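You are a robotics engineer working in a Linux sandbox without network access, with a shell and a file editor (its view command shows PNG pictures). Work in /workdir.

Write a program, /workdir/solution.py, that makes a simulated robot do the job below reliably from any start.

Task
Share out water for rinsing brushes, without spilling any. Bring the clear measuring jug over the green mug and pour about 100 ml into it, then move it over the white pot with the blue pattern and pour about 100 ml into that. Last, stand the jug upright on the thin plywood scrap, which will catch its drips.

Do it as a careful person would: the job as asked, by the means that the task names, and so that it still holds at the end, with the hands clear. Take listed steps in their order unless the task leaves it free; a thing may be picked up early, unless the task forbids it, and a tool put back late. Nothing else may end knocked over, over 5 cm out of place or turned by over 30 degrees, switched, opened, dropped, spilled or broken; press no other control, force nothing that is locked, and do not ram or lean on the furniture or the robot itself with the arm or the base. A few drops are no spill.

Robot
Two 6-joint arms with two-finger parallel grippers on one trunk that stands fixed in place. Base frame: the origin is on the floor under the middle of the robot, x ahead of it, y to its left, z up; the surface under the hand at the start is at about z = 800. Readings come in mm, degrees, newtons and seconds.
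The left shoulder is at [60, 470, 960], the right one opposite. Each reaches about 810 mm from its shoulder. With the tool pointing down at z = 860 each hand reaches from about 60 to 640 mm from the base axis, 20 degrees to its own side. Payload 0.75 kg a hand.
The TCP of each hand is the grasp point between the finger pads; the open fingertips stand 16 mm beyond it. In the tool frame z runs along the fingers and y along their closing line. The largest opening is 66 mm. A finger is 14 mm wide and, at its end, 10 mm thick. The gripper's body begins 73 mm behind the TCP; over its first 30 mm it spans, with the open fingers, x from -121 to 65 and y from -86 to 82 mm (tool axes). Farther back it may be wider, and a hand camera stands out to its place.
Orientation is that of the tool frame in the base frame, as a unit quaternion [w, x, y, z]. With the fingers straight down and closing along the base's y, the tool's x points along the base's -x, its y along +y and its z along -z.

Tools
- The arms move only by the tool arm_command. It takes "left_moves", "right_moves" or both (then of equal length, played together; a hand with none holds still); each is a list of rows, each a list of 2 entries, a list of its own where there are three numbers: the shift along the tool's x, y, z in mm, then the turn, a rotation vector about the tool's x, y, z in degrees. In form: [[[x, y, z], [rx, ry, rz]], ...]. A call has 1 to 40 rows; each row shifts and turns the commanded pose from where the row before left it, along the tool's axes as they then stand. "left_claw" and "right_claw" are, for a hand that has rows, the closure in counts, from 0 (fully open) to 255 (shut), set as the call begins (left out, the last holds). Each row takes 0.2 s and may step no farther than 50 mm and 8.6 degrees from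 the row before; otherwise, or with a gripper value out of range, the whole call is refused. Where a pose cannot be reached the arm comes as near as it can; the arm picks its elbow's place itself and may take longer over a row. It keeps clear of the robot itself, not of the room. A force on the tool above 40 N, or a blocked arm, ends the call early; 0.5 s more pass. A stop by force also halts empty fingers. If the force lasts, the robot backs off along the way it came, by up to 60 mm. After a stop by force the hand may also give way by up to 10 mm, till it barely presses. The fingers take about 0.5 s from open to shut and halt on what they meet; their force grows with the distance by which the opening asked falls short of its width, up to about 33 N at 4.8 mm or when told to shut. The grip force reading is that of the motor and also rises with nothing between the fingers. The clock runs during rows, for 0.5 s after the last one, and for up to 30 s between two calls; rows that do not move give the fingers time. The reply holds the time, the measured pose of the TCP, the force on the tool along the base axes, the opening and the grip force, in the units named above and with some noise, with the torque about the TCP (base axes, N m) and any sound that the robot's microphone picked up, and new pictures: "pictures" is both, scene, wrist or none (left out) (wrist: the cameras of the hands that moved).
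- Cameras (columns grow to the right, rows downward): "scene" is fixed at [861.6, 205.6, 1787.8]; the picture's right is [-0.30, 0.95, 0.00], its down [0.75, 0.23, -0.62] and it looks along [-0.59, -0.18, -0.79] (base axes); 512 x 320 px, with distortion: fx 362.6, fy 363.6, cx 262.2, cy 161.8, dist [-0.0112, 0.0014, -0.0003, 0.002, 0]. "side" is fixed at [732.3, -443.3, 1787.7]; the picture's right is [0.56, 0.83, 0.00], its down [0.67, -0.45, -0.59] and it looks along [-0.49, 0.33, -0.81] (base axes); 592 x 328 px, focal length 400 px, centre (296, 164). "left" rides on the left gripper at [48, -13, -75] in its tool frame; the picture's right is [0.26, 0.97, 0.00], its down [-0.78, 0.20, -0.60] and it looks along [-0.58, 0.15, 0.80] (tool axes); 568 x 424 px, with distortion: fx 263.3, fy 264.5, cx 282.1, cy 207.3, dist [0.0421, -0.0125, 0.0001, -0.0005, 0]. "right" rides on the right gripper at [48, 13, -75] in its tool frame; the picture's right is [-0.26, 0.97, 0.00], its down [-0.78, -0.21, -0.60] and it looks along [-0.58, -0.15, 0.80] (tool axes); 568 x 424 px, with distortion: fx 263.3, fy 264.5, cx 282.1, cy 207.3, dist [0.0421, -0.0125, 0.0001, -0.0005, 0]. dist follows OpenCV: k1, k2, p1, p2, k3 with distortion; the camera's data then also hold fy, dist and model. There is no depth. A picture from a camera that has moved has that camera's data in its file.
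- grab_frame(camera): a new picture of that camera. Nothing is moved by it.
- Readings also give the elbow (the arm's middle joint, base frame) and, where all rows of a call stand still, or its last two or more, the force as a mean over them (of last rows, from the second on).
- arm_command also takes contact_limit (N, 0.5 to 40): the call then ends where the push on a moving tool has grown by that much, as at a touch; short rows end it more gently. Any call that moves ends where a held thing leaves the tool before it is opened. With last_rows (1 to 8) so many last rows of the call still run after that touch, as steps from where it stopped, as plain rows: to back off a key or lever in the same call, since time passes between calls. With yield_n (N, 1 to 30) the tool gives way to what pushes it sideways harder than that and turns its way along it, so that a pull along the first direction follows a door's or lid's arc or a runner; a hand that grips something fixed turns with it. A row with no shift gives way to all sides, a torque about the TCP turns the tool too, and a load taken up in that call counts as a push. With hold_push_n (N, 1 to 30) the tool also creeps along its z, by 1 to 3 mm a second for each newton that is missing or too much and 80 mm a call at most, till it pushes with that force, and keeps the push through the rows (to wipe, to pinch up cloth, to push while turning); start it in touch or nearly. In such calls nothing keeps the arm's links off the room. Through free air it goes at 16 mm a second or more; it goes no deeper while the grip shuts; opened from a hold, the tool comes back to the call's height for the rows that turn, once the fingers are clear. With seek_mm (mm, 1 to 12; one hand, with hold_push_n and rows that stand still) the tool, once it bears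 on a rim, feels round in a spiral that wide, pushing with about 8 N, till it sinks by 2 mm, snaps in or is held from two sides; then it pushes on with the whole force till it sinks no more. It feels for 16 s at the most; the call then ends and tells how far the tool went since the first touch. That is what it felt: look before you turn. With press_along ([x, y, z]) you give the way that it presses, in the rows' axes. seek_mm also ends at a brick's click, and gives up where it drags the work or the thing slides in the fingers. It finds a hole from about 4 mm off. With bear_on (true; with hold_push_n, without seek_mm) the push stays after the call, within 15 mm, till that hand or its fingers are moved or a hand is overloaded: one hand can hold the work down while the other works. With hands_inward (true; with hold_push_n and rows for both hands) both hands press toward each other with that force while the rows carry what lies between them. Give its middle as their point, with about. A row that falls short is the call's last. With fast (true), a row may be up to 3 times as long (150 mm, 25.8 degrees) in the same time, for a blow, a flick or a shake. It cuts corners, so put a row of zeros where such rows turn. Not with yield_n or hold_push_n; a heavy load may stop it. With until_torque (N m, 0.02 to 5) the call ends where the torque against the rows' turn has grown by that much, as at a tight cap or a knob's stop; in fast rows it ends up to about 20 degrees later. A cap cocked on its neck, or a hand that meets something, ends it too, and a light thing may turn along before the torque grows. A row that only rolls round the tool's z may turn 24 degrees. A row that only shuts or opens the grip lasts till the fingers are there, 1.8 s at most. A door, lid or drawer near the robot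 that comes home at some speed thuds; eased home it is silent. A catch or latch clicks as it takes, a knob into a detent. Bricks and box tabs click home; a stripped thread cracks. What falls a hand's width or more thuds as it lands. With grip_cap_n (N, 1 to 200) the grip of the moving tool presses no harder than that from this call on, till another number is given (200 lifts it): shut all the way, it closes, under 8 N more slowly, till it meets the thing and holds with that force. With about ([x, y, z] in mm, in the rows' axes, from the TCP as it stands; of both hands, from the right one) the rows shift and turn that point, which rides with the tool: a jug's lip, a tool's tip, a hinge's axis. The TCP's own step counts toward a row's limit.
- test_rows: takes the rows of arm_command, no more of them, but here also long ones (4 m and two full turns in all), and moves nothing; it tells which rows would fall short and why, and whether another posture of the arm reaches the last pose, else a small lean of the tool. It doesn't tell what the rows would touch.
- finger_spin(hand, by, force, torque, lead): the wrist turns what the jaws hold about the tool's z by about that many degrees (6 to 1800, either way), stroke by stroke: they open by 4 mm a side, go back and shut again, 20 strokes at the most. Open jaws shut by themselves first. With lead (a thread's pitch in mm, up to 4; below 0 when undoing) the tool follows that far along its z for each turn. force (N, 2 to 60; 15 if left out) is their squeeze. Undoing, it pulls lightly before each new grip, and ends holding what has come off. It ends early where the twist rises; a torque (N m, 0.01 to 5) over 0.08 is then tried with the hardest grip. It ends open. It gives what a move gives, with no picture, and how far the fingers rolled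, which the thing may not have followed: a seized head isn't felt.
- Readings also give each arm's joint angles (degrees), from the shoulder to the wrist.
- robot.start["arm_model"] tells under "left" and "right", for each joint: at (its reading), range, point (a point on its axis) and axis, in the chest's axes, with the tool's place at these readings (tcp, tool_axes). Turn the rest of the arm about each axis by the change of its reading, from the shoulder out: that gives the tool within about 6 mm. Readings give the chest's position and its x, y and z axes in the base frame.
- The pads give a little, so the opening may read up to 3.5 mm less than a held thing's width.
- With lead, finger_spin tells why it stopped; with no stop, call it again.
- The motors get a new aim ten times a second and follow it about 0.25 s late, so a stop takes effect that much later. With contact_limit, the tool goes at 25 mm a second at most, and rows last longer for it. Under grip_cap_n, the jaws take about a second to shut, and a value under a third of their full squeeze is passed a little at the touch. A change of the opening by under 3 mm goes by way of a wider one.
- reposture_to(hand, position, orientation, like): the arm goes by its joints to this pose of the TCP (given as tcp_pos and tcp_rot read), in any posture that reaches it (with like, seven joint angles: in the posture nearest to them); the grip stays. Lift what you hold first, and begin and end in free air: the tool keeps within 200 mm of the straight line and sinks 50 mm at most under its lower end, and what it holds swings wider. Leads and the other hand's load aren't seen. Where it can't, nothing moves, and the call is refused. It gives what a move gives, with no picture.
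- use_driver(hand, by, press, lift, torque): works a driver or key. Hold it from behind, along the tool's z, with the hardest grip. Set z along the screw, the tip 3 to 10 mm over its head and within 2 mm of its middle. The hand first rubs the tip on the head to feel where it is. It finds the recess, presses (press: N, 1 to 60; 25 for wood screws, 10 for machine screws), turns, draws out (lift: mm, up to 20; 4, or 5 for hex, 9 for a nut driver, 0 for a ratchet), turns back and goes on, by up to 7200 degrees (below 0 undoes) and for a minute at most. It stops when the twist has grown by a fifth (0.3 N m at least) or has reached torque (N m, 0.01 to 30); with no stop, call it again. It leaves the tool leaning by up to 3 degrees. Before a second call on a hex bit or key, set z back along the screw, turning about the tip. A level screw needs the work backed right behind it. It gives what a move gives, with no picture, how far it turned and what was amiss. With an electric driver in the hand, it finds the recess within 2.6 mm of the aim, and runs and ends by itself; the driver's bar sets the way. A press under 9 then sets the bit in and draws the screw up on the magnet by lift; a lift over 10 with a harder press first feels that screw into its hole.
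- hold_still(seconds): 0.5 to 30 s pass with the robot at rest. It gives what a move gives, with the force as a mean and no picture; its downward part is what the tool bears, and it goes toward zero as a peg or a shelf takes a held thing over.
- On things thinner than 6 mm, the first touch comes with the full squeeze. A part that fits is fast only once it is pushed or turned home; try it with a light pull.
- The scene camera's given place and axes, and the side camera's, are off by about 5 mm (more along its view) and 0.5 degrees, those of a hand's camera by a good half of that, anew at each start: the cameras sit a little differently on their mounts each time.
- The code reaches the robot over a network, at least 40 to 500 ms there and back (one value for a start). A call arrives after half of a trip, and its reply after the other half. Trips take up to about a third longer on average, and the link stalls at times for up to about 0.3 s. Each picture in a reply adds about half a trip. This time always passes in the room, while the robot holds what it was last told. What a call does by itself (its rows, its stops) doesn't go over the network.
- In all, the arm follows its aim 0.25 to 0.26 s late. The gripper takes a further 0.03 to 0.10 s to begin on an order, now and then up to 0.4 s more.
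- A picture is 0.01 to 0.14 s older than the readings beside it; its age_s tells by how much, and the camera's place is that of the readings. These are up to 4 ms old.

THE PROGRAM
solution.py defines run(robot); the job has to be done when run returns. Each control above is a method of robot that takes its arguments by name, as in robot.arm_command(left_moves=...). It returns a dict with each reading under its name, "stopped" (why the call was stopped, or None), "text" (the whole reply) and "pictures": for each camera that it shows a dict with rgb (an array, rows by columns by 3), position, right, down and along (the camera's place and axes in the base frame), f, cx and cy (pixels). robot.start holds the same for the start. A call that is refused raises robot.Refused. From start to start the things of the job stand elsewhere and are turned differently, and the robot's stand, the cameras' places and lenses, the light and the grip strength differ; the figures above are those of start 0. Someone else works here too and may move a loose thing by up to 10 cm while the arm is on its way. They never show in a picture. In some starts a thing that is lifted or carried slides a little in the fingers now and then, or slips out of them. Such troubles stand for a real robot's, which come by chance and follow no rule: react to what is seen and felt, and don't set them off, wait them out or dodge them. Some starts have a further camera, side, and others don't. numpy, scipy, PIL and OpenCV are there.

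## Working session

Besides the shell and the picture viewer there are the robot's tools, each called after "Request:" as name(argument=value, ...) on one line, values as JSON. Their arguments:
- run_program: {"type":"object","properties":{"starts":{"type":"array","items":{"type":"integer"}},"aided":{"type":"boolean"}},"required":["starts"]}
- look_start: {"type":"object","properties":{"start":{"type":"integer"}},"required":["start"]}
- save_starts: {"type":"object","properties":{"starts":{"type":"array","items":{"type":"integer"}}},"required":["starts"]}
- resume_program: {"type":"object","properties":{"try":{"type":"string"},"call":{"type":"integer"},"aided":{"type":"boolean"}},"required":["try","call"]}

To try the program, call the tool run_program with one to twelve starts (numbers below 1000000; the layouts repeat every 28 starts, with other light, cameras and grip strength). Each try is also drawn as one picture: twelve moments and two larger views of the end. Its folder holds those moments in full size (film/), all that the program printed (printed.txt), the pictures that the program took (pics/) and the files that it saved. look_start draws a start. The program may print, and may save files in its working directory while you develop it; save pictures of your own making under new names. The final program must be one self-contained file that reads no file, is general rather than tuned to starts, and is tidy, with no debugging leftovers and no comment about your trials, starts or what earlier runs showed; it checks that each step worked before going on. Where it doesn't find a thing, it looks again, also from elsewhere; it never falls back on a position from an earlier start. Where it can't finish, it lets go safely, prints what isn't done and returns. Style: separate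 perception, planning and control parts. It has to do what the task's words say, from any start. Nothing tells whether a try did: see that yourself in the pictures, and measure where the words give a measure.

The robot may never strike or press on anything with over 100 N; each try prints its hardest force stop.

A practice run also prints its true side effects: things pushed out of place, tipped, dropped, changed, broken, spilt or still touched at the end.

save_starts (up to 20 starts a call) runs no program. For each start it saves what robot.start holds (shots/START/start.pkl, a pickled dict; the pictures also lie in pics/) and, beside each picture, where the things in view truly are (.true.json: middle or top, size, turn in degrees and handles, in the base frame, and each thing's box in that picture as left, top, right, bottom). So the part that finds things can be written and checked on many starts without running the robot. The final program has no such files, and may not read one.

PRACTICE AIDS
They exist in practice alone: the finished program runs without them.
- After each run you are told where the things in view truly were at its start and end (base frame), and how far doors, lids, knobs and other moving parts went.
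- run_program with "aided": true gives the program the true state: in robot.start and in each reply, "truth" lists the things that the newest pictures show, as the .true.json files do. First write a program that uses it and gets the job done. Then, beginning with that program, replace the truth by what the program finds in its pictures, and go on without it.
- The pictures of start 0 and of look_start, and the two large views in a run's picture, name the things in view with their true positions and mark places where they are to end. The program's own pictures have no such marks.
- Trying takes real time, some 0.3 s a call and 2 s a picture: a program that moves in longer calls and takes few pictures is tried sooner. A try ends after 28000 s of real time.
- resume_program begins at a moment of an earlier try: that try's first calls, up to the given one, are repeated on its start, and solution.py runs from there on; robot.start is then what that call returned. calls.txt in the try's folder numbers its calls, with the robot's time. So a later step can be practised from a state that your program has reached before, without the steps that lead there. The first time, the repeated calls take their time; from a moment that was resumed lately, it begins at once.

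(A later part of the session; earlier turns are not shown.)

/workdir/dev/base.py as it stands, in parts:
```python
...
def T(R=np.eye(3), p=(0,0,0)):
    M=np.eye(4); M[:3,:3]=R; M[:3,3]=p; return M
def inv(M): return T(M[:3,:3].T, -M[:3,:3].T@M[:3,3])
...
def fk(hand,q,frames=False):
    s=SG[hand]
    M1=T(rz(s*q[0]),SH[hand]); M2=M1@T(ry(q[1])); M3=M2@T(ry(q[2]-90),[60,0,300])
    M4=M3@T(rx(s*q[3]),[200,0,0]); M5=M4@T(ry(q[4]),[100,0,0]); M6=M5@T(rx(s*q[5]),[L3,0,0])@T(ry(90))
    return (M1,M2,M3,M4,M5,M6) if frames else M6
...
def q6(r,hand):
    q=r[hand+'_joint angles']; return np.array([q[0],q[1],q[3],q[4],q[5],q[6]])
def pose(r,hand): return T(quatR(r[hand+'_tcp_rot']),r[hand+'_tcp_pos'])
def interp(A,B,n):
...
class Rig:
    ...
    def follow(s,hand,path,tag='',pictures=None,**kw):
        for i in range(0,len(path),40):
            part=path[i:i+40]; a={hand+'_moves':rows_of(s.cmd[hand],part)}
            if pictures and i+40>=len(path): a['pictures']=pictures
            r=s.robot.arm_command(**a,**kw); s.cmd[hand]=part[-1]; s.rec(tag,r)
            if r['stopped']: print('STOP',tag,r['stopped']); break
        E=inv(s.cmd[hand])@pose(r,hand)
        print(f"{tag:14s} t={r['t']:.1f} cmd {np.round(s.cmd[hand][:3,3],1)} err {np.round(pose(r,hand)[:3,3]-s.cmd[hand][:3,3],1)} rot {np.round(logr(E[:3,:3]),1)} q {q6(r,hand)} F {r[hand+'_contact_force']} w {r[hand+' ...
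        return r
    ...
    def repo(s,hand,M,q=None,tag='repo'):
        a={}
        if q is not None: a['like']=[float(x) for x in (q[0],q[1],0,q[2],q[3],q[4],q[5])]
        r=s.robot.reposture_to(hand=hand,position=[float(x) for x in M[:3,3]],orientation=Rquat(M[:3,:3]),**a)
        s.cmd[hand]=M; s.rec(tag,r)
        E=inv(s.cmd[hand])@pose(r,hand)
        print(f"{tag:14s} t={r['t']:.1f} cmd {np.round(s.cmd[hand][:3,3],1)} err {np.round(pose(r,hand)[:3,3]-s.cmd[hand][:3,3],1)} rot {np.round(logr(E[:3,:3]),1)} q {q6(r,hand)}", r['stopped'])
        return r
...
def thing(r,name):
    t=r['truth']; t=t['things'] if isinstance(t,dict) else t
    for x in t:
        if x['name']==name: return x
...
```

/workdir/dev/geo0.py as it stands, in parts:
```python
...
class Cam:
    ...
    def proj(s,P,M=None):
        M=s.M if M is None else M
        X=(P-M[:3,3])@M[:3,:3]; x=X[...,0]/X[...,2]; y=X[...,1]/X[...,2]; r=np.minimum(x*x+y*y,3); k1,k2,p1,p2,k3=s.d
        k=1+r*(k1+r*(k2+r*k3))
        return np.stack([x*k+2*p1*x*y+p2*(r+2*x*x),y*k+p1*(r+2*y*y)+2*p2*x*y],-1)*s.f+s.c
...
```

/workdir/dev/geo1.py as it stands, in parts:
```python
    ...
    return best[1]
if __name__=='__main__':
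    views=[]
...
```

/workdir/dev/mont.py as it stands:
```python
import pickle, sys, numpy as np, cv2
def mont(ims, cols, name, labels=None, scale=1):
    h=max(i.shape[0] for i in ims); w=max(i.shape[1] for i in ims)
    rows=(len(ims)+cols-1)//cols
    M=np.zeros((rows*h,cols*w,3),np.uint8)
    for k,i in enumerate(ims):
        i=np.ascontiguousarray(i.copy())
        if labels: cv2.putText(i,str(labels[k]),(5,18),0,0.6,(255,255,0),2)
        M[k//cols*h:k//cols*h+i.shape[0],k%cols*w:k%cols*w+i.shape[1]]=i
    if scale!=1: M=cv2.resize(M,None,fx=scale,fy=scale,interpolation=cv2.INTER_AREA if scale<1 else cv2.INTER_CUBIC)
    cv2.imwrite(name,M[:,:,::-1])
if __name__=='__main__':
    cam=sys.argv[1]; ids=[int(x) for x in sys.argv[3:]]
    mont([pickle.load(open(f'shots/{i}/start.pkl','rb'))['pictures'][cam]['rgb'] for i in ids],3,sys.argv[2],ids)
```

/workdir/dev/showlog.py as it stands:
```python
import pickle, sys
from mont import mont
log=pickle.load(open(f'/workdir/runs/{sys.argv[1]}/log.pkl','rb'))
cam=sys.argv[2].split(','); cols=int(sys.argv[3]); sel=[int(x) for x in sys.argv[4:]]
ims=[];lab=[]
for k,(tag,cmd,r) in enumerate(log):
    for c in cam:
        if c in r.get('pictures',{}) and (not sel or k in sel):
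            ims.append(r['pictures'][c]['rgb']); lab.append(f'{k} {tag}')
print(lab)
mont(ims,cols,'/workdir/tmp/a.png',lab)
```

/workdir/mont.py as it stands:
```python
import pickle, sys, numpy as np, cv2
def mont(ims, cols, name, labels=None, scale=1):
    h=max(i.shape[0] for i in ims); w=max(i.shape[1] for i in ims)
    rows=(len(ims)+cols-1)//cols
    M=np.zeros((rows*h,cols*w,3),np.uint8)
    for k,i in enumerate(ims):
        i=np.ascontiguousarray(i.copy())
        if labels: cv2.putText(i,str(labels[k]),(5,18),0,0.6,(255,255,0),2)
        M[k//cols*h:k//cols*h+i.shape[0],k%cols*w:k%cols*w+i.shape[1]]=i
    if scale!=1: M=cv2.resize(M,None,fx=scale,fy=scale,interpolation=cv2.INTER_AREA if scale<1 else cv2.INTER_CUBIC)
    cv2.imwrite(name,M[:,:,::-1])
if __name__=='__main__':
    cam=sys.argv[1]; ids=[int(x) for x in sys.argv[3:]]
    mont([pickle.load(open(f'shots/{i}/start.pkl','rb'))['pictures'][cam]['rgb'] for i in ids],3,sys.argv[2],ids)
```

Request:
run_program(starts=[9,21,3,12], aided=true)

```text
start 9: the program ran to its end; ended at 210 s after 36 calls; force stops 0; side effects: none; picture: runs/009_start9/film.png
truly, at the start (base frame, mm): measuring jug middle [338.0, -114.0, 872.0], turned -151.0 degrees; mug middle [419.0, 63.0, 847.0], turned 172.0 degrees; flower pot middle [504.0, -359.0, 863.0], turned -104.0 degrees; plywood scrap middle [387.0, 242.0, 803.0], turned 152.0 degrees
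truly, at the end (base frame, mm): measuring jug middle [338.0, -114.0, 872.0], turned -151.0 degrees; mug middle [419.0, 63.0, 847.0], turned 172.0 degrees; flower pot middle [504.0, -359.0, 863.0], turned -104.0 degrees; plywood scrap middle [387.0, 242.0, 803.0], turned 152.0 degrees
truly, parts that move: measuring tape hook slides from 0 (shut) to 50 (open) mm: 50 at the start, 50 to 50 on the way, 50 at the end; measuring tape slides from 0 (shut) to 50 (open) mm: 50 at the start, 50 to 50 on the way, 50 at the end
right 26 3897
left 2 200000

start 21: the program ran to its end; ended at 338 s after 65 calls; force stops 0; side effects: none; picture: runs/009_start21/film.png
truly, at the start (base frame, mm): measuring jug middle [437.0, -132.0, 872.0], turned -143.0 degrees; mug middle [449.0, 128.0, 847.0], turned 169.0 degrees; flower pot middle [422.0, -367.0, 863.0], turned 138.0 degrees; plywood scrap middle [302.0, 170.0, 803.0], turned -90.0 degrees
truly, at the end (base frame, mm): measuring jug middle [437.0, -132.0, 872.0], turned -143.0 degrees; mug middle [449.0, 128.0, 847.0], turned 169.0 degrees; flower pot middle [422.0, -367.0, 863.0], turned 138.0 degrees; plywood scrap middle [302.0, 170.0, 803.0], turned -90.0 degrees
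truly, parts that move: spray bottle trigger turns from 0 (shut) to 20 (open) degrees: -0 at the start, -0 to -0 on the way, -0 at the end; measuring tape hook slides from 0 (shut) to 50 (open) mm: 50 at the start, 50 to 50 on the way, 50 at the end; measuring tape slides from 0 (shut) to 50 (open) mm: 50 at the start, 50 to 50 on the way, 50 at the end
right 26 3368
left 26 150047

start 3: the program ran to its end; ended at 313 s after 63 calls; force stops 0; side effects: none; picture: runs/009_start3/film.png
truly, at the start (base frame, mm): measuring jug middle [515.0, -109.0, 872.0], turned 46.0 degrees; mug middle [411.0, 53.0, 847.0], turned 5.0 degrees; flower pot middle [510.0, -333.0, 863.0], turned 99.0 degrees; plywood scrap middle [431.0, 253.0, 803.0], turned -179.0 degrees
truly, at the end (base frame, mm): measuring jug middle [515.0, -109.0, 872.0], turned 46.0 degrees; mug middle [411.0, 53.0, 847.0], turned 5.0 degrees; flower pot middle [510.0, -333.0, 863.0], turned 99.0 degrees; plywood scrap middle [431.0, 253.0, 803.0], turned -179.0 degrees
truly, parts that move: measuring tape hook slides from 0 (shut) to 50 (open) mm: 50 at the start, 50 to 50 on the way, 50 at the end; measuring tape slides from 0 (shut) to 50 (open) mm: 50 at the start, 50 to 50 on the way, 50 at the end
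right 26 4662
left 26 44741

start 12: the program ran to its end; ended at 284 s after 59 calls; force stops 0; side effects: none; picture: runs/009_start12/film.png
truly, at the start (base frame, mm): measuring jug middle [520.0, -97.0, 872.0], turned -98.0 degrees; mug middle [496.0, 90.0, 847.0], turned -109.0 degrees; flower pot middle [469.0, -431.0, 863.0], turned 94.0 degrees; plywood scrap middle [350.0, 146.0, 803.0], turned 85.0 degrees
truly, at the end (base frame, mm): measuring jug middle [520.0, -97.0, 872.0], turned -98.0 degrees; mug middle [496.0, 90.0, 847.0], turned -109.0 degrees; flower pot middle [469.0, -431.0, 863.0], turned 94.0 degrees; plywood scrap middle [350.0, 146.0, 803.0], turned 85.0 degrees
truly, parts that move: measuring tape hook slides from 0 (shut) to 50 (open) mm: 50 at the start, 50 to 50 on the way, 50 at the end; measuring tape slides from 0 (shut) to 50 (open) mm: 50 at the start, 44 to 50 on the way, 50 at the end
right 26 3126
left 26 29230
```

```bash
cd /workdir/dev; python showlog.py 009_start21 right,left 4 6 8 10 12 14 16 18 20 36 38 40 42 | cut -c1-300; python -c "
import cv2; a=cv2.imread('/workdir/tmp/a.png'); cv2.imwrite('/workdir/tmp/a.png',cv2.resize(a,None,fx=.8,fy=.8,interpolation=cv2.INTER_AREA))"
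```

```text
['6 cal', '8 cal', '12 cal', '14 cal', '16 cal', '18 cal', '36 cal', '40 cal', '42 cal']
```

View /workdir/tmp/a.png

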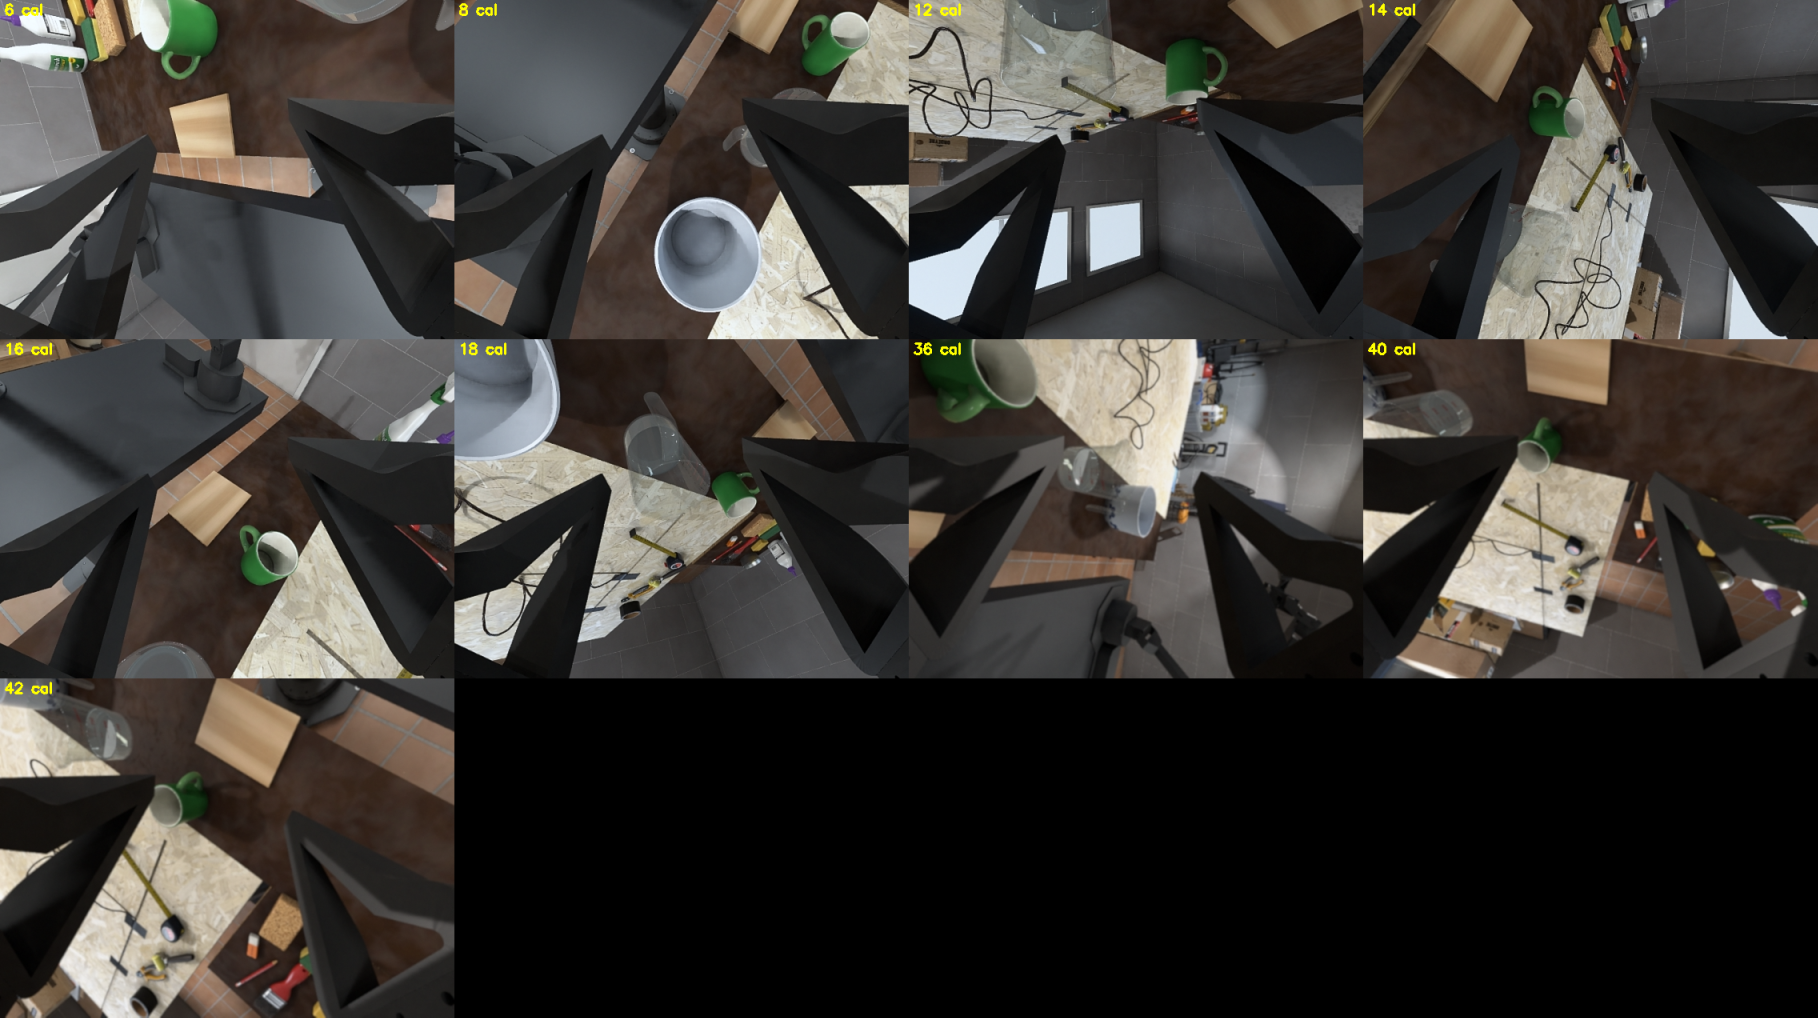

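```bash
cd /workdir/dev; cat > s8.py <<'E'
from geo0 import *
out={'mug':[], 'flower pot':[]}
for run in ('009_start21','009_start3','009_start12','009_start9'):
    log=pickle.load(open(f'/workdir/runs/{run}/log.pkl','rb'))
    for k,(tag,cmd,r) in enumerate(log):
        if tag!='cal' or not r['pictures']: continue
        cam=Cam(list(r['pictures'].values())[0])
        for n,s in (('mug',75),('flower pot',110)):
            t=thing(log[0][2],n); c=np.array(t['centre']); X=(inv(cam.M)@[*c,1])[:3]; u=cam.proj(c); h=s/X[2]*263
            if X[2]>0 and h*.8<u[0]<568-h*.8 and h*.7<u[1] and (u[1]<150-h*.4 or abs(u[0]-282)<45):
                A=np.array([[150/h,0,150-150/h*u[0]],[0,150/h,150-150/h*u[1]]])
                out[n].append((X[2],cv2.warpAffine(cam.rgb,A,(300,300),flags=cv2.INTER_CUBIC),f'{run[-2:]}/{k}'))
ims=[];lab=[]
for n in out:
    l=sorted(out[n],key=lambda e:e[0])[:10]; ims+=[e[1] for e in l]; lab+=[e[2] for e in l]
mont(ims,5,'/workdir/tmp/a.png',lab)
E
python s8.py
```

```text
(no output)
```

View /workdir/tmp/a.png

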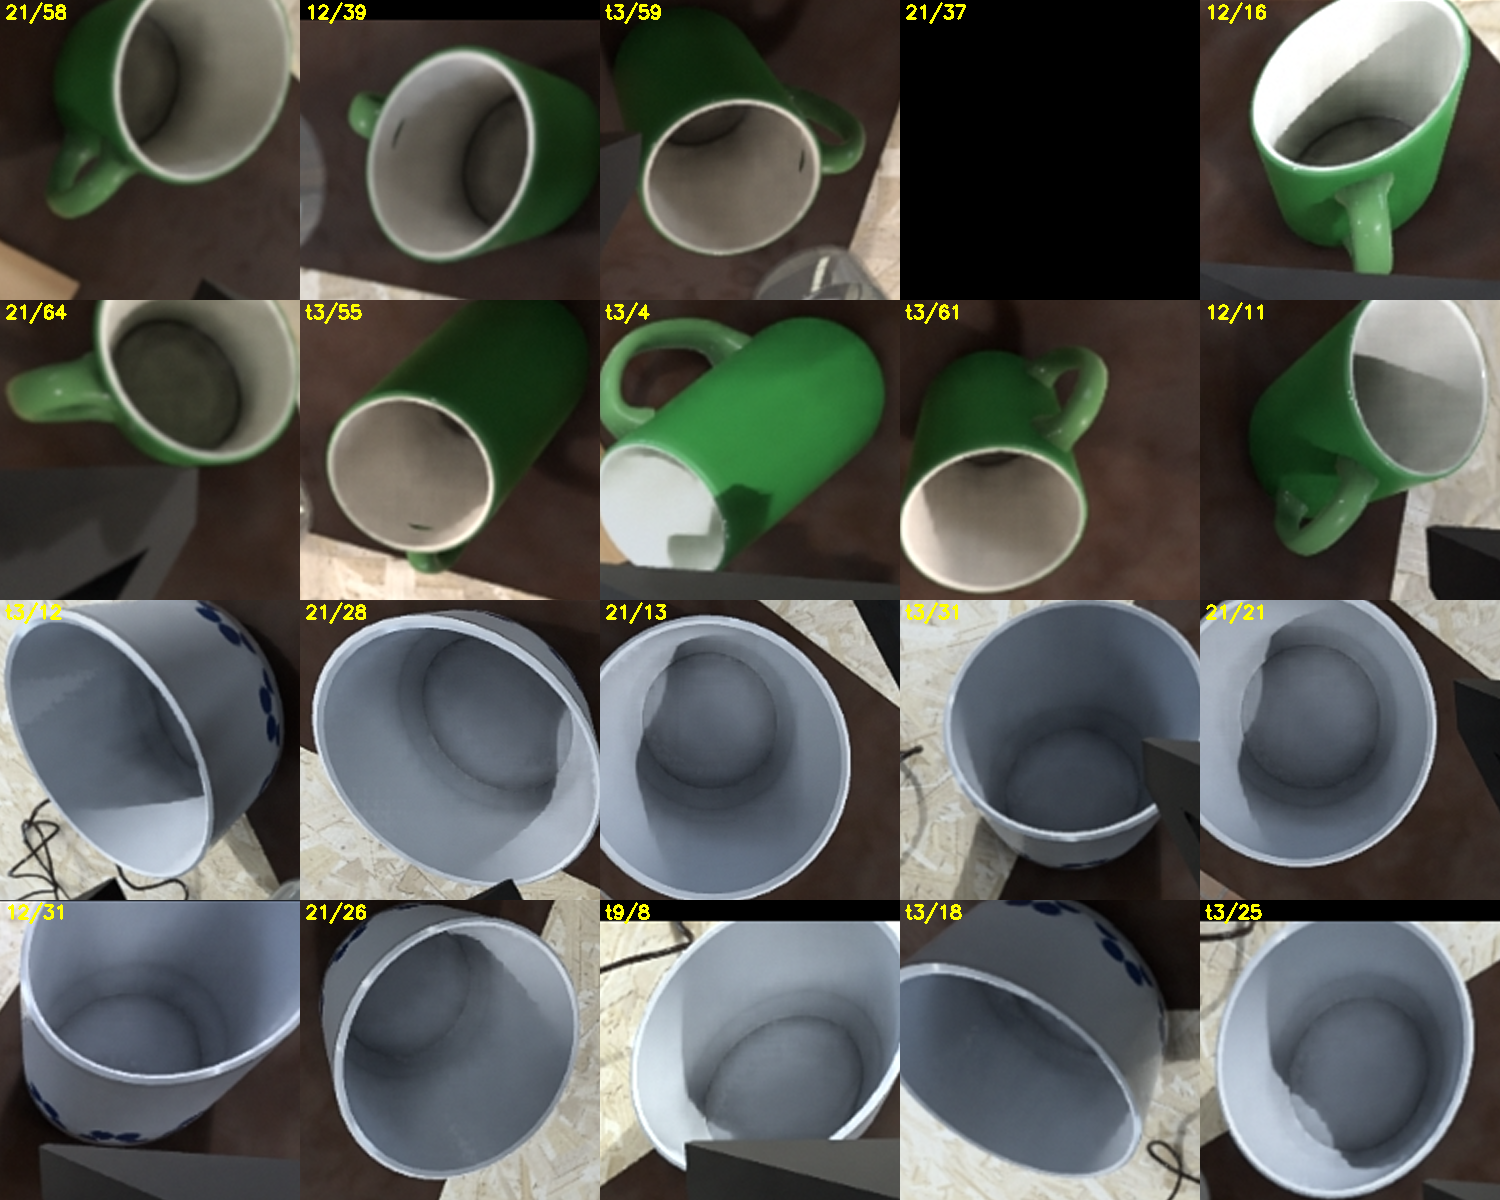

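```bash
mkdir -p /workdir/src; cd /workdir/src; cat > a_geometry.py <<'E'
"""Share out water from the measuring jug, then stand the jug on the plywood.

Parts: geometry, robot model, models of the things, perception, planning,
control, and the job that ties them together. Units: mm, degrees, ml, seconds.
"""
import itertools
import math
from dataclasses import dataclass, field

import cv2
import numpy as np
from scipy.spatial.transform import Rotation


# =============================================================================
# Geometry
# =============================================================================

def turn(axis, degrees):
    """4x4 turn(s) about axis 0, 1 or 2; `degrees` may be an array."""
    a = np.radians(np.asarray(degrees, float))
    i, j = (axis + 1) % 3, (axis + 2) % 3
    m = np.zeros(a.shape + (4, 4))
    m[..., axis, axis] = m[..., 3, 3] = 1
    m[..., i, i] = m[..., j, j] = np.cos(a)
    m[..., j, i] = np.sin(a)
    m[..., i, j] = -m[..., j, i]
    return m


def shift(x, y, z):
    """4x4 shift(s); the arguments may be arrays."""
    p = np.stack(np.broadcast_arrays(x, y, z), -1).astype(float)
    m = np.zeros(p.shape[:-1] + (4, 4)) + np.eye(4)
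    m[..., :3, 3] = p
    return m


def inverse(m):
    out = np.zeros(m.shape)
    out[..., :3, :3] = np.swapaxes(m[..., :3, :3], -1, -2)
    out[..., :3, 3] = -(out[..., :3, :3] @ m[..., :3, 3:])[..., 0]
    out[..., 3, 3] = 1
    return out


def apply(m, points):
    """Carry points (n x 3) by the pose(s) m."""
    return points @ np.swapaxes(m[..., :3, :3], -1, -2) + m[..., None, :3, 3]


def from_twist(twist):
    """Pose(s) from rotation vector (degrees) and shift."""
    twist = np.asarray(twist, float)
    m = shift(twist[..., 3], twist[..., 4], twist[..., 5])
    m[..., :3, :3] = Rotation.from_rotvec(np.radians(twist[..., :3])).as_matrix()
    return m


def to_twist(m):
    flat = m.reshape(-1, 4, 4)
    spin = np.degrees(Rotation.from_matrix(flat[:, :3, :3]).as_rotvec())
    return np.hstack([spin, flat[:, :3, 3]]).reshape(m.shape[:-2] + (6,))


def wrap(degrees):
    return (degrees + 180) % 360 - 180


def unit(v):
    return v / (np.linalg.norm(v, axis=-1, keepdims=True) + 1e-12)


def heading(m):
    """Compass direction of a pose's x axis."""
    return np.degrees(np.arctan2(m[..., 1, 0], m[..., 0, 0]))


def lean(m):
    """Angle between a pose's z axis and the vertical."""
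    return np.degrees(np.arccos(np.clip(m[..., 2, 2], -1, 1)))
E
cat > b_robot.py <<'E'


# =============================================================================
# Robot model
# =============================================================================

HANDS = ("left", "right")
OTHER = {"left": "right", "right": "left"}
MIRROR = {"left": -1, "right": 1}
SHOULDER = {"left": np.array([60.0, 470, 960]), "right": np.array([60.0, -470, 960])}
UPPER_ARM, UPPER_ARM_BEND = math.hypot(300, 60), math.degrees(math.atan2(60, 300))
FOREARM, HAND_LENGTH = 300.0, 199.8
JOINT_RANGE = np.array([[-175, 175], [-104, 70], [2, 178], [-175, 175], [-105, 126], [-175, 175]])
FULL_OPENING = 66.2


def arm_frames(hand, q):
    """Frames of the six links for joint angles q (... x 6); the last is the tool."""
    q, s = np.asarray(q, float), MIRROR[hand]
    steps = (shift(*SHOULDER[hand]) @ turn(2, s * q[..., 0]),
             turn(1, q[..., 1]),
             shift(60, 0, 300) @ turn(1, q[..., 2] - 90),
             shift(200, 0, 0) @ turn(0, s * q[..., 3]),
             shift(FOREARM - 200, 0, 0) @ turn(1, q[..., 4]),
             shift(HAND_LENGTH, 0, 0) @ turn(0, s * q[..., 5]) @ turn(1, 90))
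    return list(itertools.accumulate(steps, np.matmul))


def tool_pose(hand, q):
    return arm_frames(hand, q)[-1]


def joints_for(hand, pose, wrist):
    """Joint angles for tool pose(s), the wrist bent down (+1) or up (-1); NaN if too far."""
    s = MIRROR[hand]
    w = pose[..., :3, 3] - HAND_LENGTH * pose[..., :3, 2] - SHOULDER[hand]
    swing = np.degrees(np.arctan2(w[..., 1], w[..., 0]))
    d = np.linalg.norm(w, axis=-1)
    with np.errstate(invalid="ignore"):
        bend = np.arccos((d * d - UPPER_ARM ** 2 - FOREARM ** 2) / (2 * UPPER_ARM * FOREARM))
        rise = np.arcsin(w[..., 2] / d) + np.arccos(
            (d * d + UPPER_ARM ** 2 - FOREARM ** 2) / (2 * UPPER_ARM * d))
    shoulder = 90 - np.degrees(rise) - UPPER_ARM_BEND
    elbow = np.degrees(bend) + UPPER_ARM_BEND
    m = turn(1, 90 - shoulder - elbow) @ turn(2, -swing) @ pose @ turn(1, -90)
    pitch = wrist * np.degrees(np.arccos(np.clip(m[..., 0, 0], -1, 1)))
    twist = np.degrees(np.arctan2(wrist * m[..., 1, 0], -wrist * m[..., 2, 0]))
    roll = np.degrees(np.arctan2(wrist * m[..., 0, 1], wrist * m[..., 0, 2]))
    return np.stack([s * swing, shoulder, elbow, s * twist, pitch, s * roll], -1)


def joint_margin(q):
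    """Degrees left to the nearest joint limit; very low where there is no posture."""
    room = np.minimum(q - JOINT_RANGE[:, 0], JOINT_RANGE[:, 1] - q).min(-1)
    return np.nan_to_num(room, nan=-999.0)
E
cat > c_things.py <<'E'


# =============================================================================
# Models of the things (origin: middle of the foot; jug spout and mug handle on +x)
# =============================================================================

TABLE_Z = 800.0
CLEAR, GREEN, PALE, TAN = range(4)      # colour features in which an edge may show

G = dict(R1=60,R0=50,rho=6,S=11.7,sw=0.3,rw=51.5,hx=95,hb=129,hr=19,hend=42,hy=11.2,ht=5.5,
         mr=39,mrho=6,mring=37.5,mz=94.5,mhx=71,mhz=55,mha=30,mht=6,mhy=7,
         pr=81,pz=123,pr1=80,pr0=76,prho=30,pl=87.5,pw=59,ph=6)


def circle(radius, z, angles):
    c, s = np.cos(angles), np.sin(angles)
    return np.stack([radius * c, radius * s, z + 0 * c], -1)


def around(n):
    return (np.arange(n) + 0.5) * 2 * np.pi / n - np.pi


def edge(points, along, inward, feature):
    """Rows of: point, direction of the edge, direction to its bright side, feature."""
    return np.column_stack([points, along, inward, np.full(len(points), feature)])


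def ring_edge(points, feature):
    along = unit(np.roll(points, -1, 0) - np.roll(points, 1, 0))
    return edge(points, along, np.cross([0, 0, 1], along), feature)


def body_edge(eye, foot_radius, top_radius, height, corner, feature, n):
    """Silhouette of a tapered, round body with a rounded foot, seen from `eye`."""
    taper = (top_radius - foot_radius) / height
    rows = []
    reach = (foot_radius + taper * eye[2]) / (math.hypot(eye[0], eye[1]) + 1e-9)
    z = np.linspace(corner, height, n + 2)[1:-1]
    for side in (-1, 1):
        a = math.atan2(eye[1], eye[0]) + side * (math.acos(reach) if abs(reach) < 0.97 else np.nan)
        out = circle(1, 0, np.full(n, a))
        rows.append(edge(circle(foot_radius + taper * z, z, np.full(n, a)),
                         out * taper + [0, 0, 1], -out, feature))
    a = around(3 * n)
    out = circle(1, 0, a)
    core = circle(foot_radius + taper * corner - corner, corner, a)
    across, up = ((eye - core) * out).sum(1), eye[2] - corner
    slope = np.arctan2(up, across) - np.arccos(np.minimum(corner / np.hypot(across, up), 1))
    slope[(slope > -taper) | (slope < -np.pi / 2)] = np.nan
    normal = out * np.cos(slope)[:, None] + np.sin(slope)[:, None] * [0, 0, 1]
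    rows.append(edge(core + corner * normal, np.cross([0, 0, 1], out), -normal, feature))
    return np.vstack(rows)


def handle_edge(eye, spine, half_width, half_thickness, feature):
    """Silhouette of an oval bar that follows `spine` in the x-z plane."""
    along = unit(np.gradient(spine, axis=0))
    flat = np.cross(along, [0, 1, 0])
    normal = unit(np.cross(along, eye - spine))
    a, b = half_width * normal[:, 1:2], half_thickness * (normal * flat).sum(1, keepdims=True)
    offset = (half_width * a * [0, 1, 0] + half_thickness * b * flat) / np.hypot(a, b)
    offset[np.abs((along * unit(eye - spine)).sum(1)) > 0.96] = np.nan
    return np.vstack([edge(spine + s * offset, along, -s * normal, feature) for s in (-1, 1)])


def behind_body(eye, points, radius, height):
    """Which points lie in or behind an upright cylinder, seen from `eye`."""
    ray = points[:, None] + np.linspace(2, 160, 30)[:, None] * unit(eye - points)[:, None]
    return ((np.hypot(ray[..., 0], ray[..., 1]) < radius) & (ray[..., 2] < height)).any(1)


def jug_edges(eye):
    g = G
    a = around(60)
    rim = ring_edge(circle(g['R1'] + g['S'] * np.exp(-(a / g['sw']) ** 2), 145, a), CLEAR)
    taper = (g['R1'] - g['R0']) / 145
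    rim[((circle(1, -taper, a)) * (eye - rim[:, :3])).sum(1) > 0] = np.nan
    body = body_edge(eye, g['R0'], g['R1'], 145, g['rho'], CLEAR, 16)
    body[(np.abs(body[:, 1]) < 0.75 * body[:, 0]) & (body[:, 2] > 80)] = np.nan
    bend = np.linspace(0, np.pi / 2, 5)[1:-1]
    x0, z0 = g['hr'] - g['hx'], g['hb'] - g['hr']
    x = np.r_[np.linspace(-64, x0, 4), x0 - g['hr'] * np.sin(bend), np.full(9, -g['hx'])]
    z = np.r_[np.full(4, g['hb']), z0 + g['hr'] * np.cos(bend), np.linspace(z0, g['hend'] + 6, 9)]
    handle = handle_edge(eye, np.stack([x, 0 * x, z], -1), g['hy'], g['ht'], CLEAR)
    return np.vstack([rim, body, handle])


def mug_edges(eye):
    g = G
    a = np.linspace(-1.2, 1.2, 9)
    spine = np.stack([g['mhx'] - g['mha'] * (1 - np.cos(a)), 0 * a, g['mhz'] + g.get('mhb',27) * np.sin(a)], -1)
    handle = handle_edge(eye, spine, g['mhy'], g['mht'], GREEN)
    handle[behind_body(eye, handle[:, :3], g['mr'] + 2, 95)] = np.nan
    handle[behind_body(2 * handle[:, :3] - eye, handle[:, :3], g['mr'] + 2, 95)] = np.nan
    return np.vstack([ring_edge(circle(g['mring'], g['mz'], around(40)), PALE),
                      body_edge(eye, g['mr'], g['mr'], 95, g['mrho'], GREEN, 10), handle])


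def pot_edges(eye):
    g = G
    return np.vstack([ring_edge(circle(g['pr'], g['pz'], around(60)), CLEAR),
                      body_edge(eye, g['pr0'], g['pr1'], 120, g['prho'], CLEAR, 10)])


def plywood_edges(eye):
    g = G
    rows = []
    for quarter, (reach, half) in enumerate([(g['pl'], g['pw']), (g['pw'], g['pl'])] * 2):
        frame = turn(2, 90 * quarter)
        y = np.linspace(-half + 6, half - 6, round(half / 4))
        z = g['ph'] if eye @ frame[:3, 0] < reach else g.get('pn',3)
        points = apply(frame, np.stack([reach + 0 * y, y, z + 0 * y], -1))
        rows.append(edge(points, np.tile(frame[:3, 1], (len(y), 1)),
                         np.tile(-frame[:3, 0], (len(y), 1)), TAN))
    return np.vstack(rows)
E
cd /workdir/dev; cat > lib.py <<'E'
import pickle,sys,glob,json
sys.path.insert(0,'/workdir/dev')
from mont import mont
def load(*names):
    src=''.join(open(f).read() for n in names for f in sorted(glob.glob(f'/workdir/src/{n}*.py')))
    open('/workdir/tmp/_m.py','w').write(src); return compile(src,'/workdir/tmp/_m.py','exec')
NAMES={'jug':'measuring jug','mug':'mug','pot':'flower pot','plywood':'plywood scrap'}
def tthing(t,name):
    t=t['truth'] if isinstance(t,dict) and 'truth' in t else t
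    t=t['things'] if isinstance(t,dict) else t
    for x in t:
        if x['name']==NAMES[name]: return x
def txy(t,name):
    import numpy as np
    x=tthing(t,name)
    if x is None: return None
    off={'jug':14,'mug':19}.get(name,0); a=np.radians(x['yaw'])
    return np.array([x['centre'][0]-off*np.cos(a),x['centre'][1]-off*np.sin(a),x['yaw']+(180 if name=='jug' else 0)])
def runlog(run): return pickle.load(open(f'/workdir/runs/{run}/log.pkl','rb'))
E
python - <<'E'
from lib import *
exec(load('a','b','c'))
import base
q=np.array([20,10,70,30,50,-40.])
for h in HANDS:
    print(np.abs(tool_pose(h,q)-base.fk(h,q)).max(), joints_for(h,tool_pose(h,q),1).round(2), joints_for(h,tool_pose(h,q),-1).round(2))
for f in (jug_edges,plywood_edges,pot_edges): print(np.isfinite(f(np.array([200,100,300.]))).all(1).sum())
import pickle
print(pickle.load(open('geo1.pkl','rb'))[0])
E
```

```text
1.1368683772161603e-13 [ 20.  10.  70.  30.  50. -40.] [  20.   10.   70. -150.  -50.  140.]
1.1368683772161603e-13 [ 20.  10.  70.  30.  50. -40.] [  20.   10.   70. -150.  -50.  140.]
119
74
91
{'R1': 60, 'R0': np.float64(50.00423322939662), 'rho': np.float64(-1.4756505519301593), 'S': np.float64(11.68025826606057), 'sw': np.float64(0.29999029606763705), 'hw': np.float64(38.20940514618212), 'rw': np.float64(52.370426957859586), 'hx': np.float64(95.26821115159363), 'hb': np.float64(130.41912786846487), 'hr': np.float64(19.04258078673941), 'hend': 42, 'hs': np.float64(2.095741112298182), 'hy': np.float64(11.402203237853689), 'ht': np.float64(5.63850166276308), 'hby': np.float64(11.147991829090213), 'hbt': np.float64(6.001495953532107)}
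```

```bash
cd /workdir/src; cat > d_picture.py <<'E'


# =============================================================================
# Perception
# =============================================================================

FEATURE_MIX = np.array([[-0.55, 0, 1], [-0.5, 1, -0.5], [0, 0, 1], [1, 0, 0]], np.float32)
FEATURE_STEP = np.array([4.0, 6.0, 16.0, 24.0])      # a plain edge in each feature
FINGER_OUTLINE = np.array([[x, y, z] for z, half, inner, outer in ((17, 6, -1, 4), (-55, 31, 2, 40))
                           for x in (-half, half) for y in (inner, outer)], float)


class Picture:
    """One camera picture with its lens model and colour features."""

    def __init__(self, name, data):
        self.name = name
        self.rgb = data["rgb"]
        u, _, v = np.linalg.svd(np.array([data["right"], data["down"], data["along"]]).T)
        self.stated_pose = shift(*data["position"])
        self.stated_pose[:3, :3] = u @ v
        self.focal = np.array([data["f"], data.get("fy", data["f"])], float)
        self.centre = np.array([data["cx"], data["cy"]], float)
        self.distortion = np.array(data.get("dist", np.zeros(5)), float)
        mixed = cv2.GaussianBlur(self.rgb.astype(np.float32), (0, 0), 0.7) @ FEATURE_MIX.T
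        self.features = np.ascontiguousarray(mixed / FEATURE_STEP, np.float32)
        self.open = np.zeros(self.rgb.shape[:2], np.uint8)
        self.open[3:-3, 3:-3] = 1

    def project(self, points):
        """Pixels of points given in the camera's frame; NaN behind or far beside it."""
        depth = np.where(points[..., 2] > 5, points[..., 2], np.nan)
        x, y = points[..., 0] / depth, points[..., 1] / depth
        r = np.minimum(x * x + y * y, 2.5)
        k1, k2, p1, p2, k3 = self.distortion
        k = 1 + r * (k1 + r * (k2 + r * k3))
        bent = np.stack([x * k + 2 * p1 * x * y + p2 * (r + 2 * x * x),
                         y * k + p1 * (r + 2 * y * y) + 2 * p2 * x * y], -1)
        return bent * self.focal + self.centre

    def hide(self, points):
        """Mask out the convex body with these corners (camera frame)."""
        pixels = self.project(points)
        pixels = np.clip(pixels[np.isfinite(pixels).all(1)], -4000, 4000)
        if len(pixels) > 2:
            cv2.fillConvexPoly(self.open, cv2.convexHull(pixels.astype(np.int32)), 0)

    def shows(self, pixels):
        height, width = self.open.shape
        p = np.nan_to_num(pixels, nan=-1.0)
        return self.open[np.clip(p[..., 1], 0, height - 1).astype(int),
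                         np.clip(p[..., 0], 0, width - 1).astype(int)] > 0

    def sample(self, image, pixels):
        p = np.nan_to_num(pixels, nan=-9.0).astype(np.float32)
        return cv2.remap(image, p[..., 0], p[..., 1], cv2.INTER_LINEAR, borderMode=cv2.BORDER_REPLICATE)

    def trace(self, edges, pose):
        """Pixels and inward normals of model edges whose owner has `pose` in the camera's frame."""
        points = edges[:, :3]
        pixels = self.project(apply(pose, points))
        along = unit(self.project(apply(pose, points + 0.2 * edges[:, 3:6])) - pixels)
        inward = self.project(apply(pose, points + 0.2 * edges[:, 6:9])) - pixels
        normal = np.stack([-along[:, 1], along[:, 0]], -1)
        return pixels, normal * np.sign((normal * inward).sum(1, keepdims=True))

    def steps(self, pixels, normal, feature, reach):
        """Offsets along each normal, and how much the feature rises there."""
        offsets = np.arange(-reach - 1, reach + 1.01, 0.5)
        line = pixels[:, None] + offsets[:, None] * normal[:, None]
        beside = 1.5 * normal[:, None, ::-1] * [1, -1]
        level = sum(self.sample(self.features, line + k * beside) for k in (-1, 0, 1)) / 3
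        level = level[np.arange(len(pixels)), :, feature.astype(int)]
        return offsets[2:-2], level[:, 4:] - level[:, :-4]

    def nearest_edges(self, pixels, normal, feature, spread):
        """For each model point the offset to the likeliest edge, and that edge's weight."""
        offsets, rise = self.steps(pixels, normal, feature, max(3, round(3 * spread)))
        peak = np.zeros(rise.shape, bool)
        peak[:, 1:-1] = (rise[:, 1:-1] > rise[:, :-2]) & (rise[:, 1:-1] >= rise[:, 2:])
        score = peak * np.tanh(np.maximum(rise - 0.25, 0)) * np.exp(-0.5 * (offsets / spread / 1.5) ** 2)
        rows, best = np.arange(len(pixels)), np.clip(score.argmax(1), 1, len(offsets) - 2)
        a, b, c = (rise[rows, best + k] for k in (-1, 0, 1))
        fine = np.clip(0.5 * (a - c) / (a - 2 * b + c - 1e-9), -1, 1)
        return offsets[best] + 0.5 * fine, score[rows, best]

    def edge_motion(self, edges, pose, normal):
        """How far each edge point moves along its normal per unit twist of its owner."""
        points = edges[:, :3]
        seen = apply(pose, points)
        pull = normal * self.focal / seen[:, 2:]
        pull = np.column_stack([pull, -(pull * seen[:, :2]).sum(1) / seen[:, 2]]) @ pose[:3, :3]
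        return np.hstack([np.radians(np.cross(points, pull)), pull])
E
cd /workdir/dev; cat > id0.py <<'E'
from lib import *
exec(load('a','b','c','d_'))
import base
SHAPES={'jug':jug_edges,'mug':mug_edges,'pot':pot_edges,'plywood':plywood_edges}
def place(v): return shift(v[0],v[1],800)@turn(2,v[2])
def wristpic(r,h):
    p=Picture(h,r['pictures'][h]); tool=base.pose(r,h); A=inverse(p.stated_pose)@tool; w=r[h+'_grip_width']/2
    for s in(-1,1): p.hide(apply(A,(FINGER_OUTLINE+[0,w,0])*[1,s,1]))
    p.q=base.q6(r,h); p.tool=tool; p.mount=inverse(A); return p
def vis(p,C,O,name):
    A=inverse(C)@O; e=SHAPES[name](inverse(A)[:3,3]); idx=np.nonzero(np.isfinite(e).all(1))[0]; e=e[idx]
    u,n=p.trace(e,A); ok=p.shows(u)&np.isfinite(n).all(1); return e[ok],u[ok],n[ok],A,idx[ok]
def draw(p,C,objs):
    im=p.rgb.copy(); im[p.open==0]=im[p.open==0]//2+np.array([0,0,60],np.uint8)
    for nm,O in objs.items():
        for u in vis(p,C,O,nm)[1]: cv2.circle(im,(int(u[0]*8),int(u[1]*8)),7,(255,0,0),-1,cv2.LINE_AA,3)
    return im
def coarse(p,C,objs):
    F=cv2.GaussianBlur(p.features,(0,0),1.2); gx=cv2.Sobel(F,cv2.CV_32F,1,0)/4; gy=cv2.Sobel(F,cv2.CV_32F,0,1)/4
    m=(np.hypot(gx,gy)+.5); gx=gx/m*p.open[...,None]; gy=gy/m*p.open[...,None]; best=(-1,C)
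    for roll in(-4,-2,0,2,4):
      for dz in(-10,0,10):
        C1=C@from_twist([0,0,roll,0,0,dz]); V=[vis(p,C1,O,nm) for nm,O in objs.items()]
        f=np.concatenate([v[0][:,9] for v in V]).astype(int)[:,None,None]; u=np.vstack([v[1] for v in V]); n=np.vstack([v[2] for v in V])
        s=np.arange(-30,31,2); X=np.clip(np.round(u[:,0]).astype(int)[:,None,None]+s[None,None,:],0,567); Y=np.clip(np.round(u[:,1]).astype(int)[:,None,None]+s[None,:,None],0,423)
        sc=(np.maximum(gx[Y,X,f]*n[:,0,None,None]+gy[Y,X,f]*n[:,1,None,None],0)**2).sum(0); iy,ix=np.unravel_index(sc.argmax(),sc.shape)
        if sc.max()>best[0]: best=(sc.max(),C1@from_twist([np.degrees(s[iy]/300),-np.degrees(s[ix]/300),0,0,0,0]))
    return best[1]
def adj(A):
    "twist of object (in its frame) caused by camera twist; A = object in camera"
    return np.array([to_twist(inverse(A)@inverse(from_twist(e*1e-3))@A)/1e-3 for e in np.eye(6)]).T
def refine(p,C,C0,objs,spreads,prior=(3,8)):
    for sp in spreads:
        H=np.diag([1/prior[0]**2]*3+[1/prior[1]**2]*3); b=-H@to_twist(inverse(C0)@C); Hd=np.zeros((6,6)); good={}
        for nm,O in objs.items():
            e,u,n,A,_=vis(p,C,O,nm)
            if len(e)<8: continue
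            off,w=p.nearest_edges(u,n,e[:,9],sp); J=p.edge_motion(e,A,n)@adj(A); s=max(sp/2,.5); w=w/(1+(off/s/1.5)**2)/s**2
            Hd+=J.T@(w[:,None]*J); b+=J.T@(w*off); good[nm]=(int(((abs(off)<.8)&(w*s*s>.25)).sum()),len(e))
        C=C@from_twist(np.linalg.solve(H+Hd,b))
    return C,Hd,good
if __name__=='__main__':
    D=[]
    for run in ('009_start21','009_start3','009_start12','009_start9'):
        log=runlog(run); objs={n:place(txy(log[0][2],n)) for n in SHAPES}
        for k,(tag,cmd,r) in enumerate(log):
            if tag=='cal' and r['pictures']:
                h=list(r['pictures'])[0]; p=wristpic(r,h); C=coarse(p,p.stated_pose,objs); C,Hd,good=refine(p,C,p.stated_pose,objs,[5,4,4,3,3,2,2,1.5,1.5,1,1,1])
                D.append(dict(run=run,k=k,h=h,r=r,objs=objs,C=C,H=Hd,good=good,qprev=base.q6([l for l in log[:k] if h+'_tcp_pos' in l[2]][-1][2],h)))
    pickle.dump(D,open('id0.pkl','wb'))
    mont([draw(wristpic(d['r'],d['h']),d['C'],d['objs']) for d in D[3::15][:12]],4,'/workdir/tmp/a.png',scale=.85)
    print([round(sum(g[0] for g in d['good'].values())/max(1,sum(g[1] for g in d['good'].values())),2) for d in D])
E
time python id0.py
```

```text
[0.54, 0.52, 0.6, 0.61, 0.62, 0.62, 0.64, 0.34, 0.67, 0.59, 0.42, 0.59, 0.61, 0.55, 0.61, 0.8, 0.53, 0.59, 0.59, 0.66, 0.48, 0.62, 0.69, 0.7, 0.64, 0.6, 0.51, 0.51, 0.43, 0.54, 0.53, 0.59, 0.66, 0.52, 0.61, 0.47, 0.6, 0.41, 0.65, 0.47, 0.6, 0.44, 0.56, 0.6, 0.56, 0.51, 0.65, 0.6, 0.56, 0.68, 0.61, 0.51, 0.56, 0.56, 0.72, 0.52, 0.52, 0.57, 0.47, 0.43, 0.41, 0.33, 0.56, 0.44, 0.44, 0.51, 0.4, 0.46, 0.48, 0.55, 0.5, 0.48, 0.61, 0.53, 0.47, 0.58, 0.5, 0.77, 0.51, 0.41, 0.44, 0.42, 0.51, 0.44, 0.48, 0.47, 0.46, 0.43, 0.43, 0.4, 0.34, 0.42, 0.47, 0.41, 0.47, 0.48, 0.32, 0.55, 0.46, 0.31, 0.41, 0.5, 0.48, 0.41,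 0.4, 0.59, 0.48, 0.55, 0.56, 0.48, 0.52, 0.42, 0.51, 0.53, 0.5, 0.61, 0.62, 0.5, 0.57, 0.37, 0.62, 0.43, 0.62, 0.51, 0.61, 0.52, 0.61, 0.68, 0.61, 0.7, 0.45, 0.65, 0.51, 0.53, 0.5, 0.63, 0.45, 0.51, 0.62, 0.48, 0.42, 0.41, 0.45, 0.54, 0.35, 0.67, 0.47, 0.4, 0.43, 0.63, 0.43, 0.57, 0.42, 0.39, 0.44, 0.43, 0.65, 0.53, 0.61, 0.7, 0.61, 0.55, 0.48, 0.56, 0.58, 0.53, 0.75, 0.48, 0.29, 0.72, 0.65, 0.54, 0.62, 0.47, 0.55, 0.61, 0.6, 0.59, 0.59, 0.37, 0.61, 0.52, 0.53, 0.53]
real	1m25.232s
user	1m22.797s
sys	0m2.291s
```

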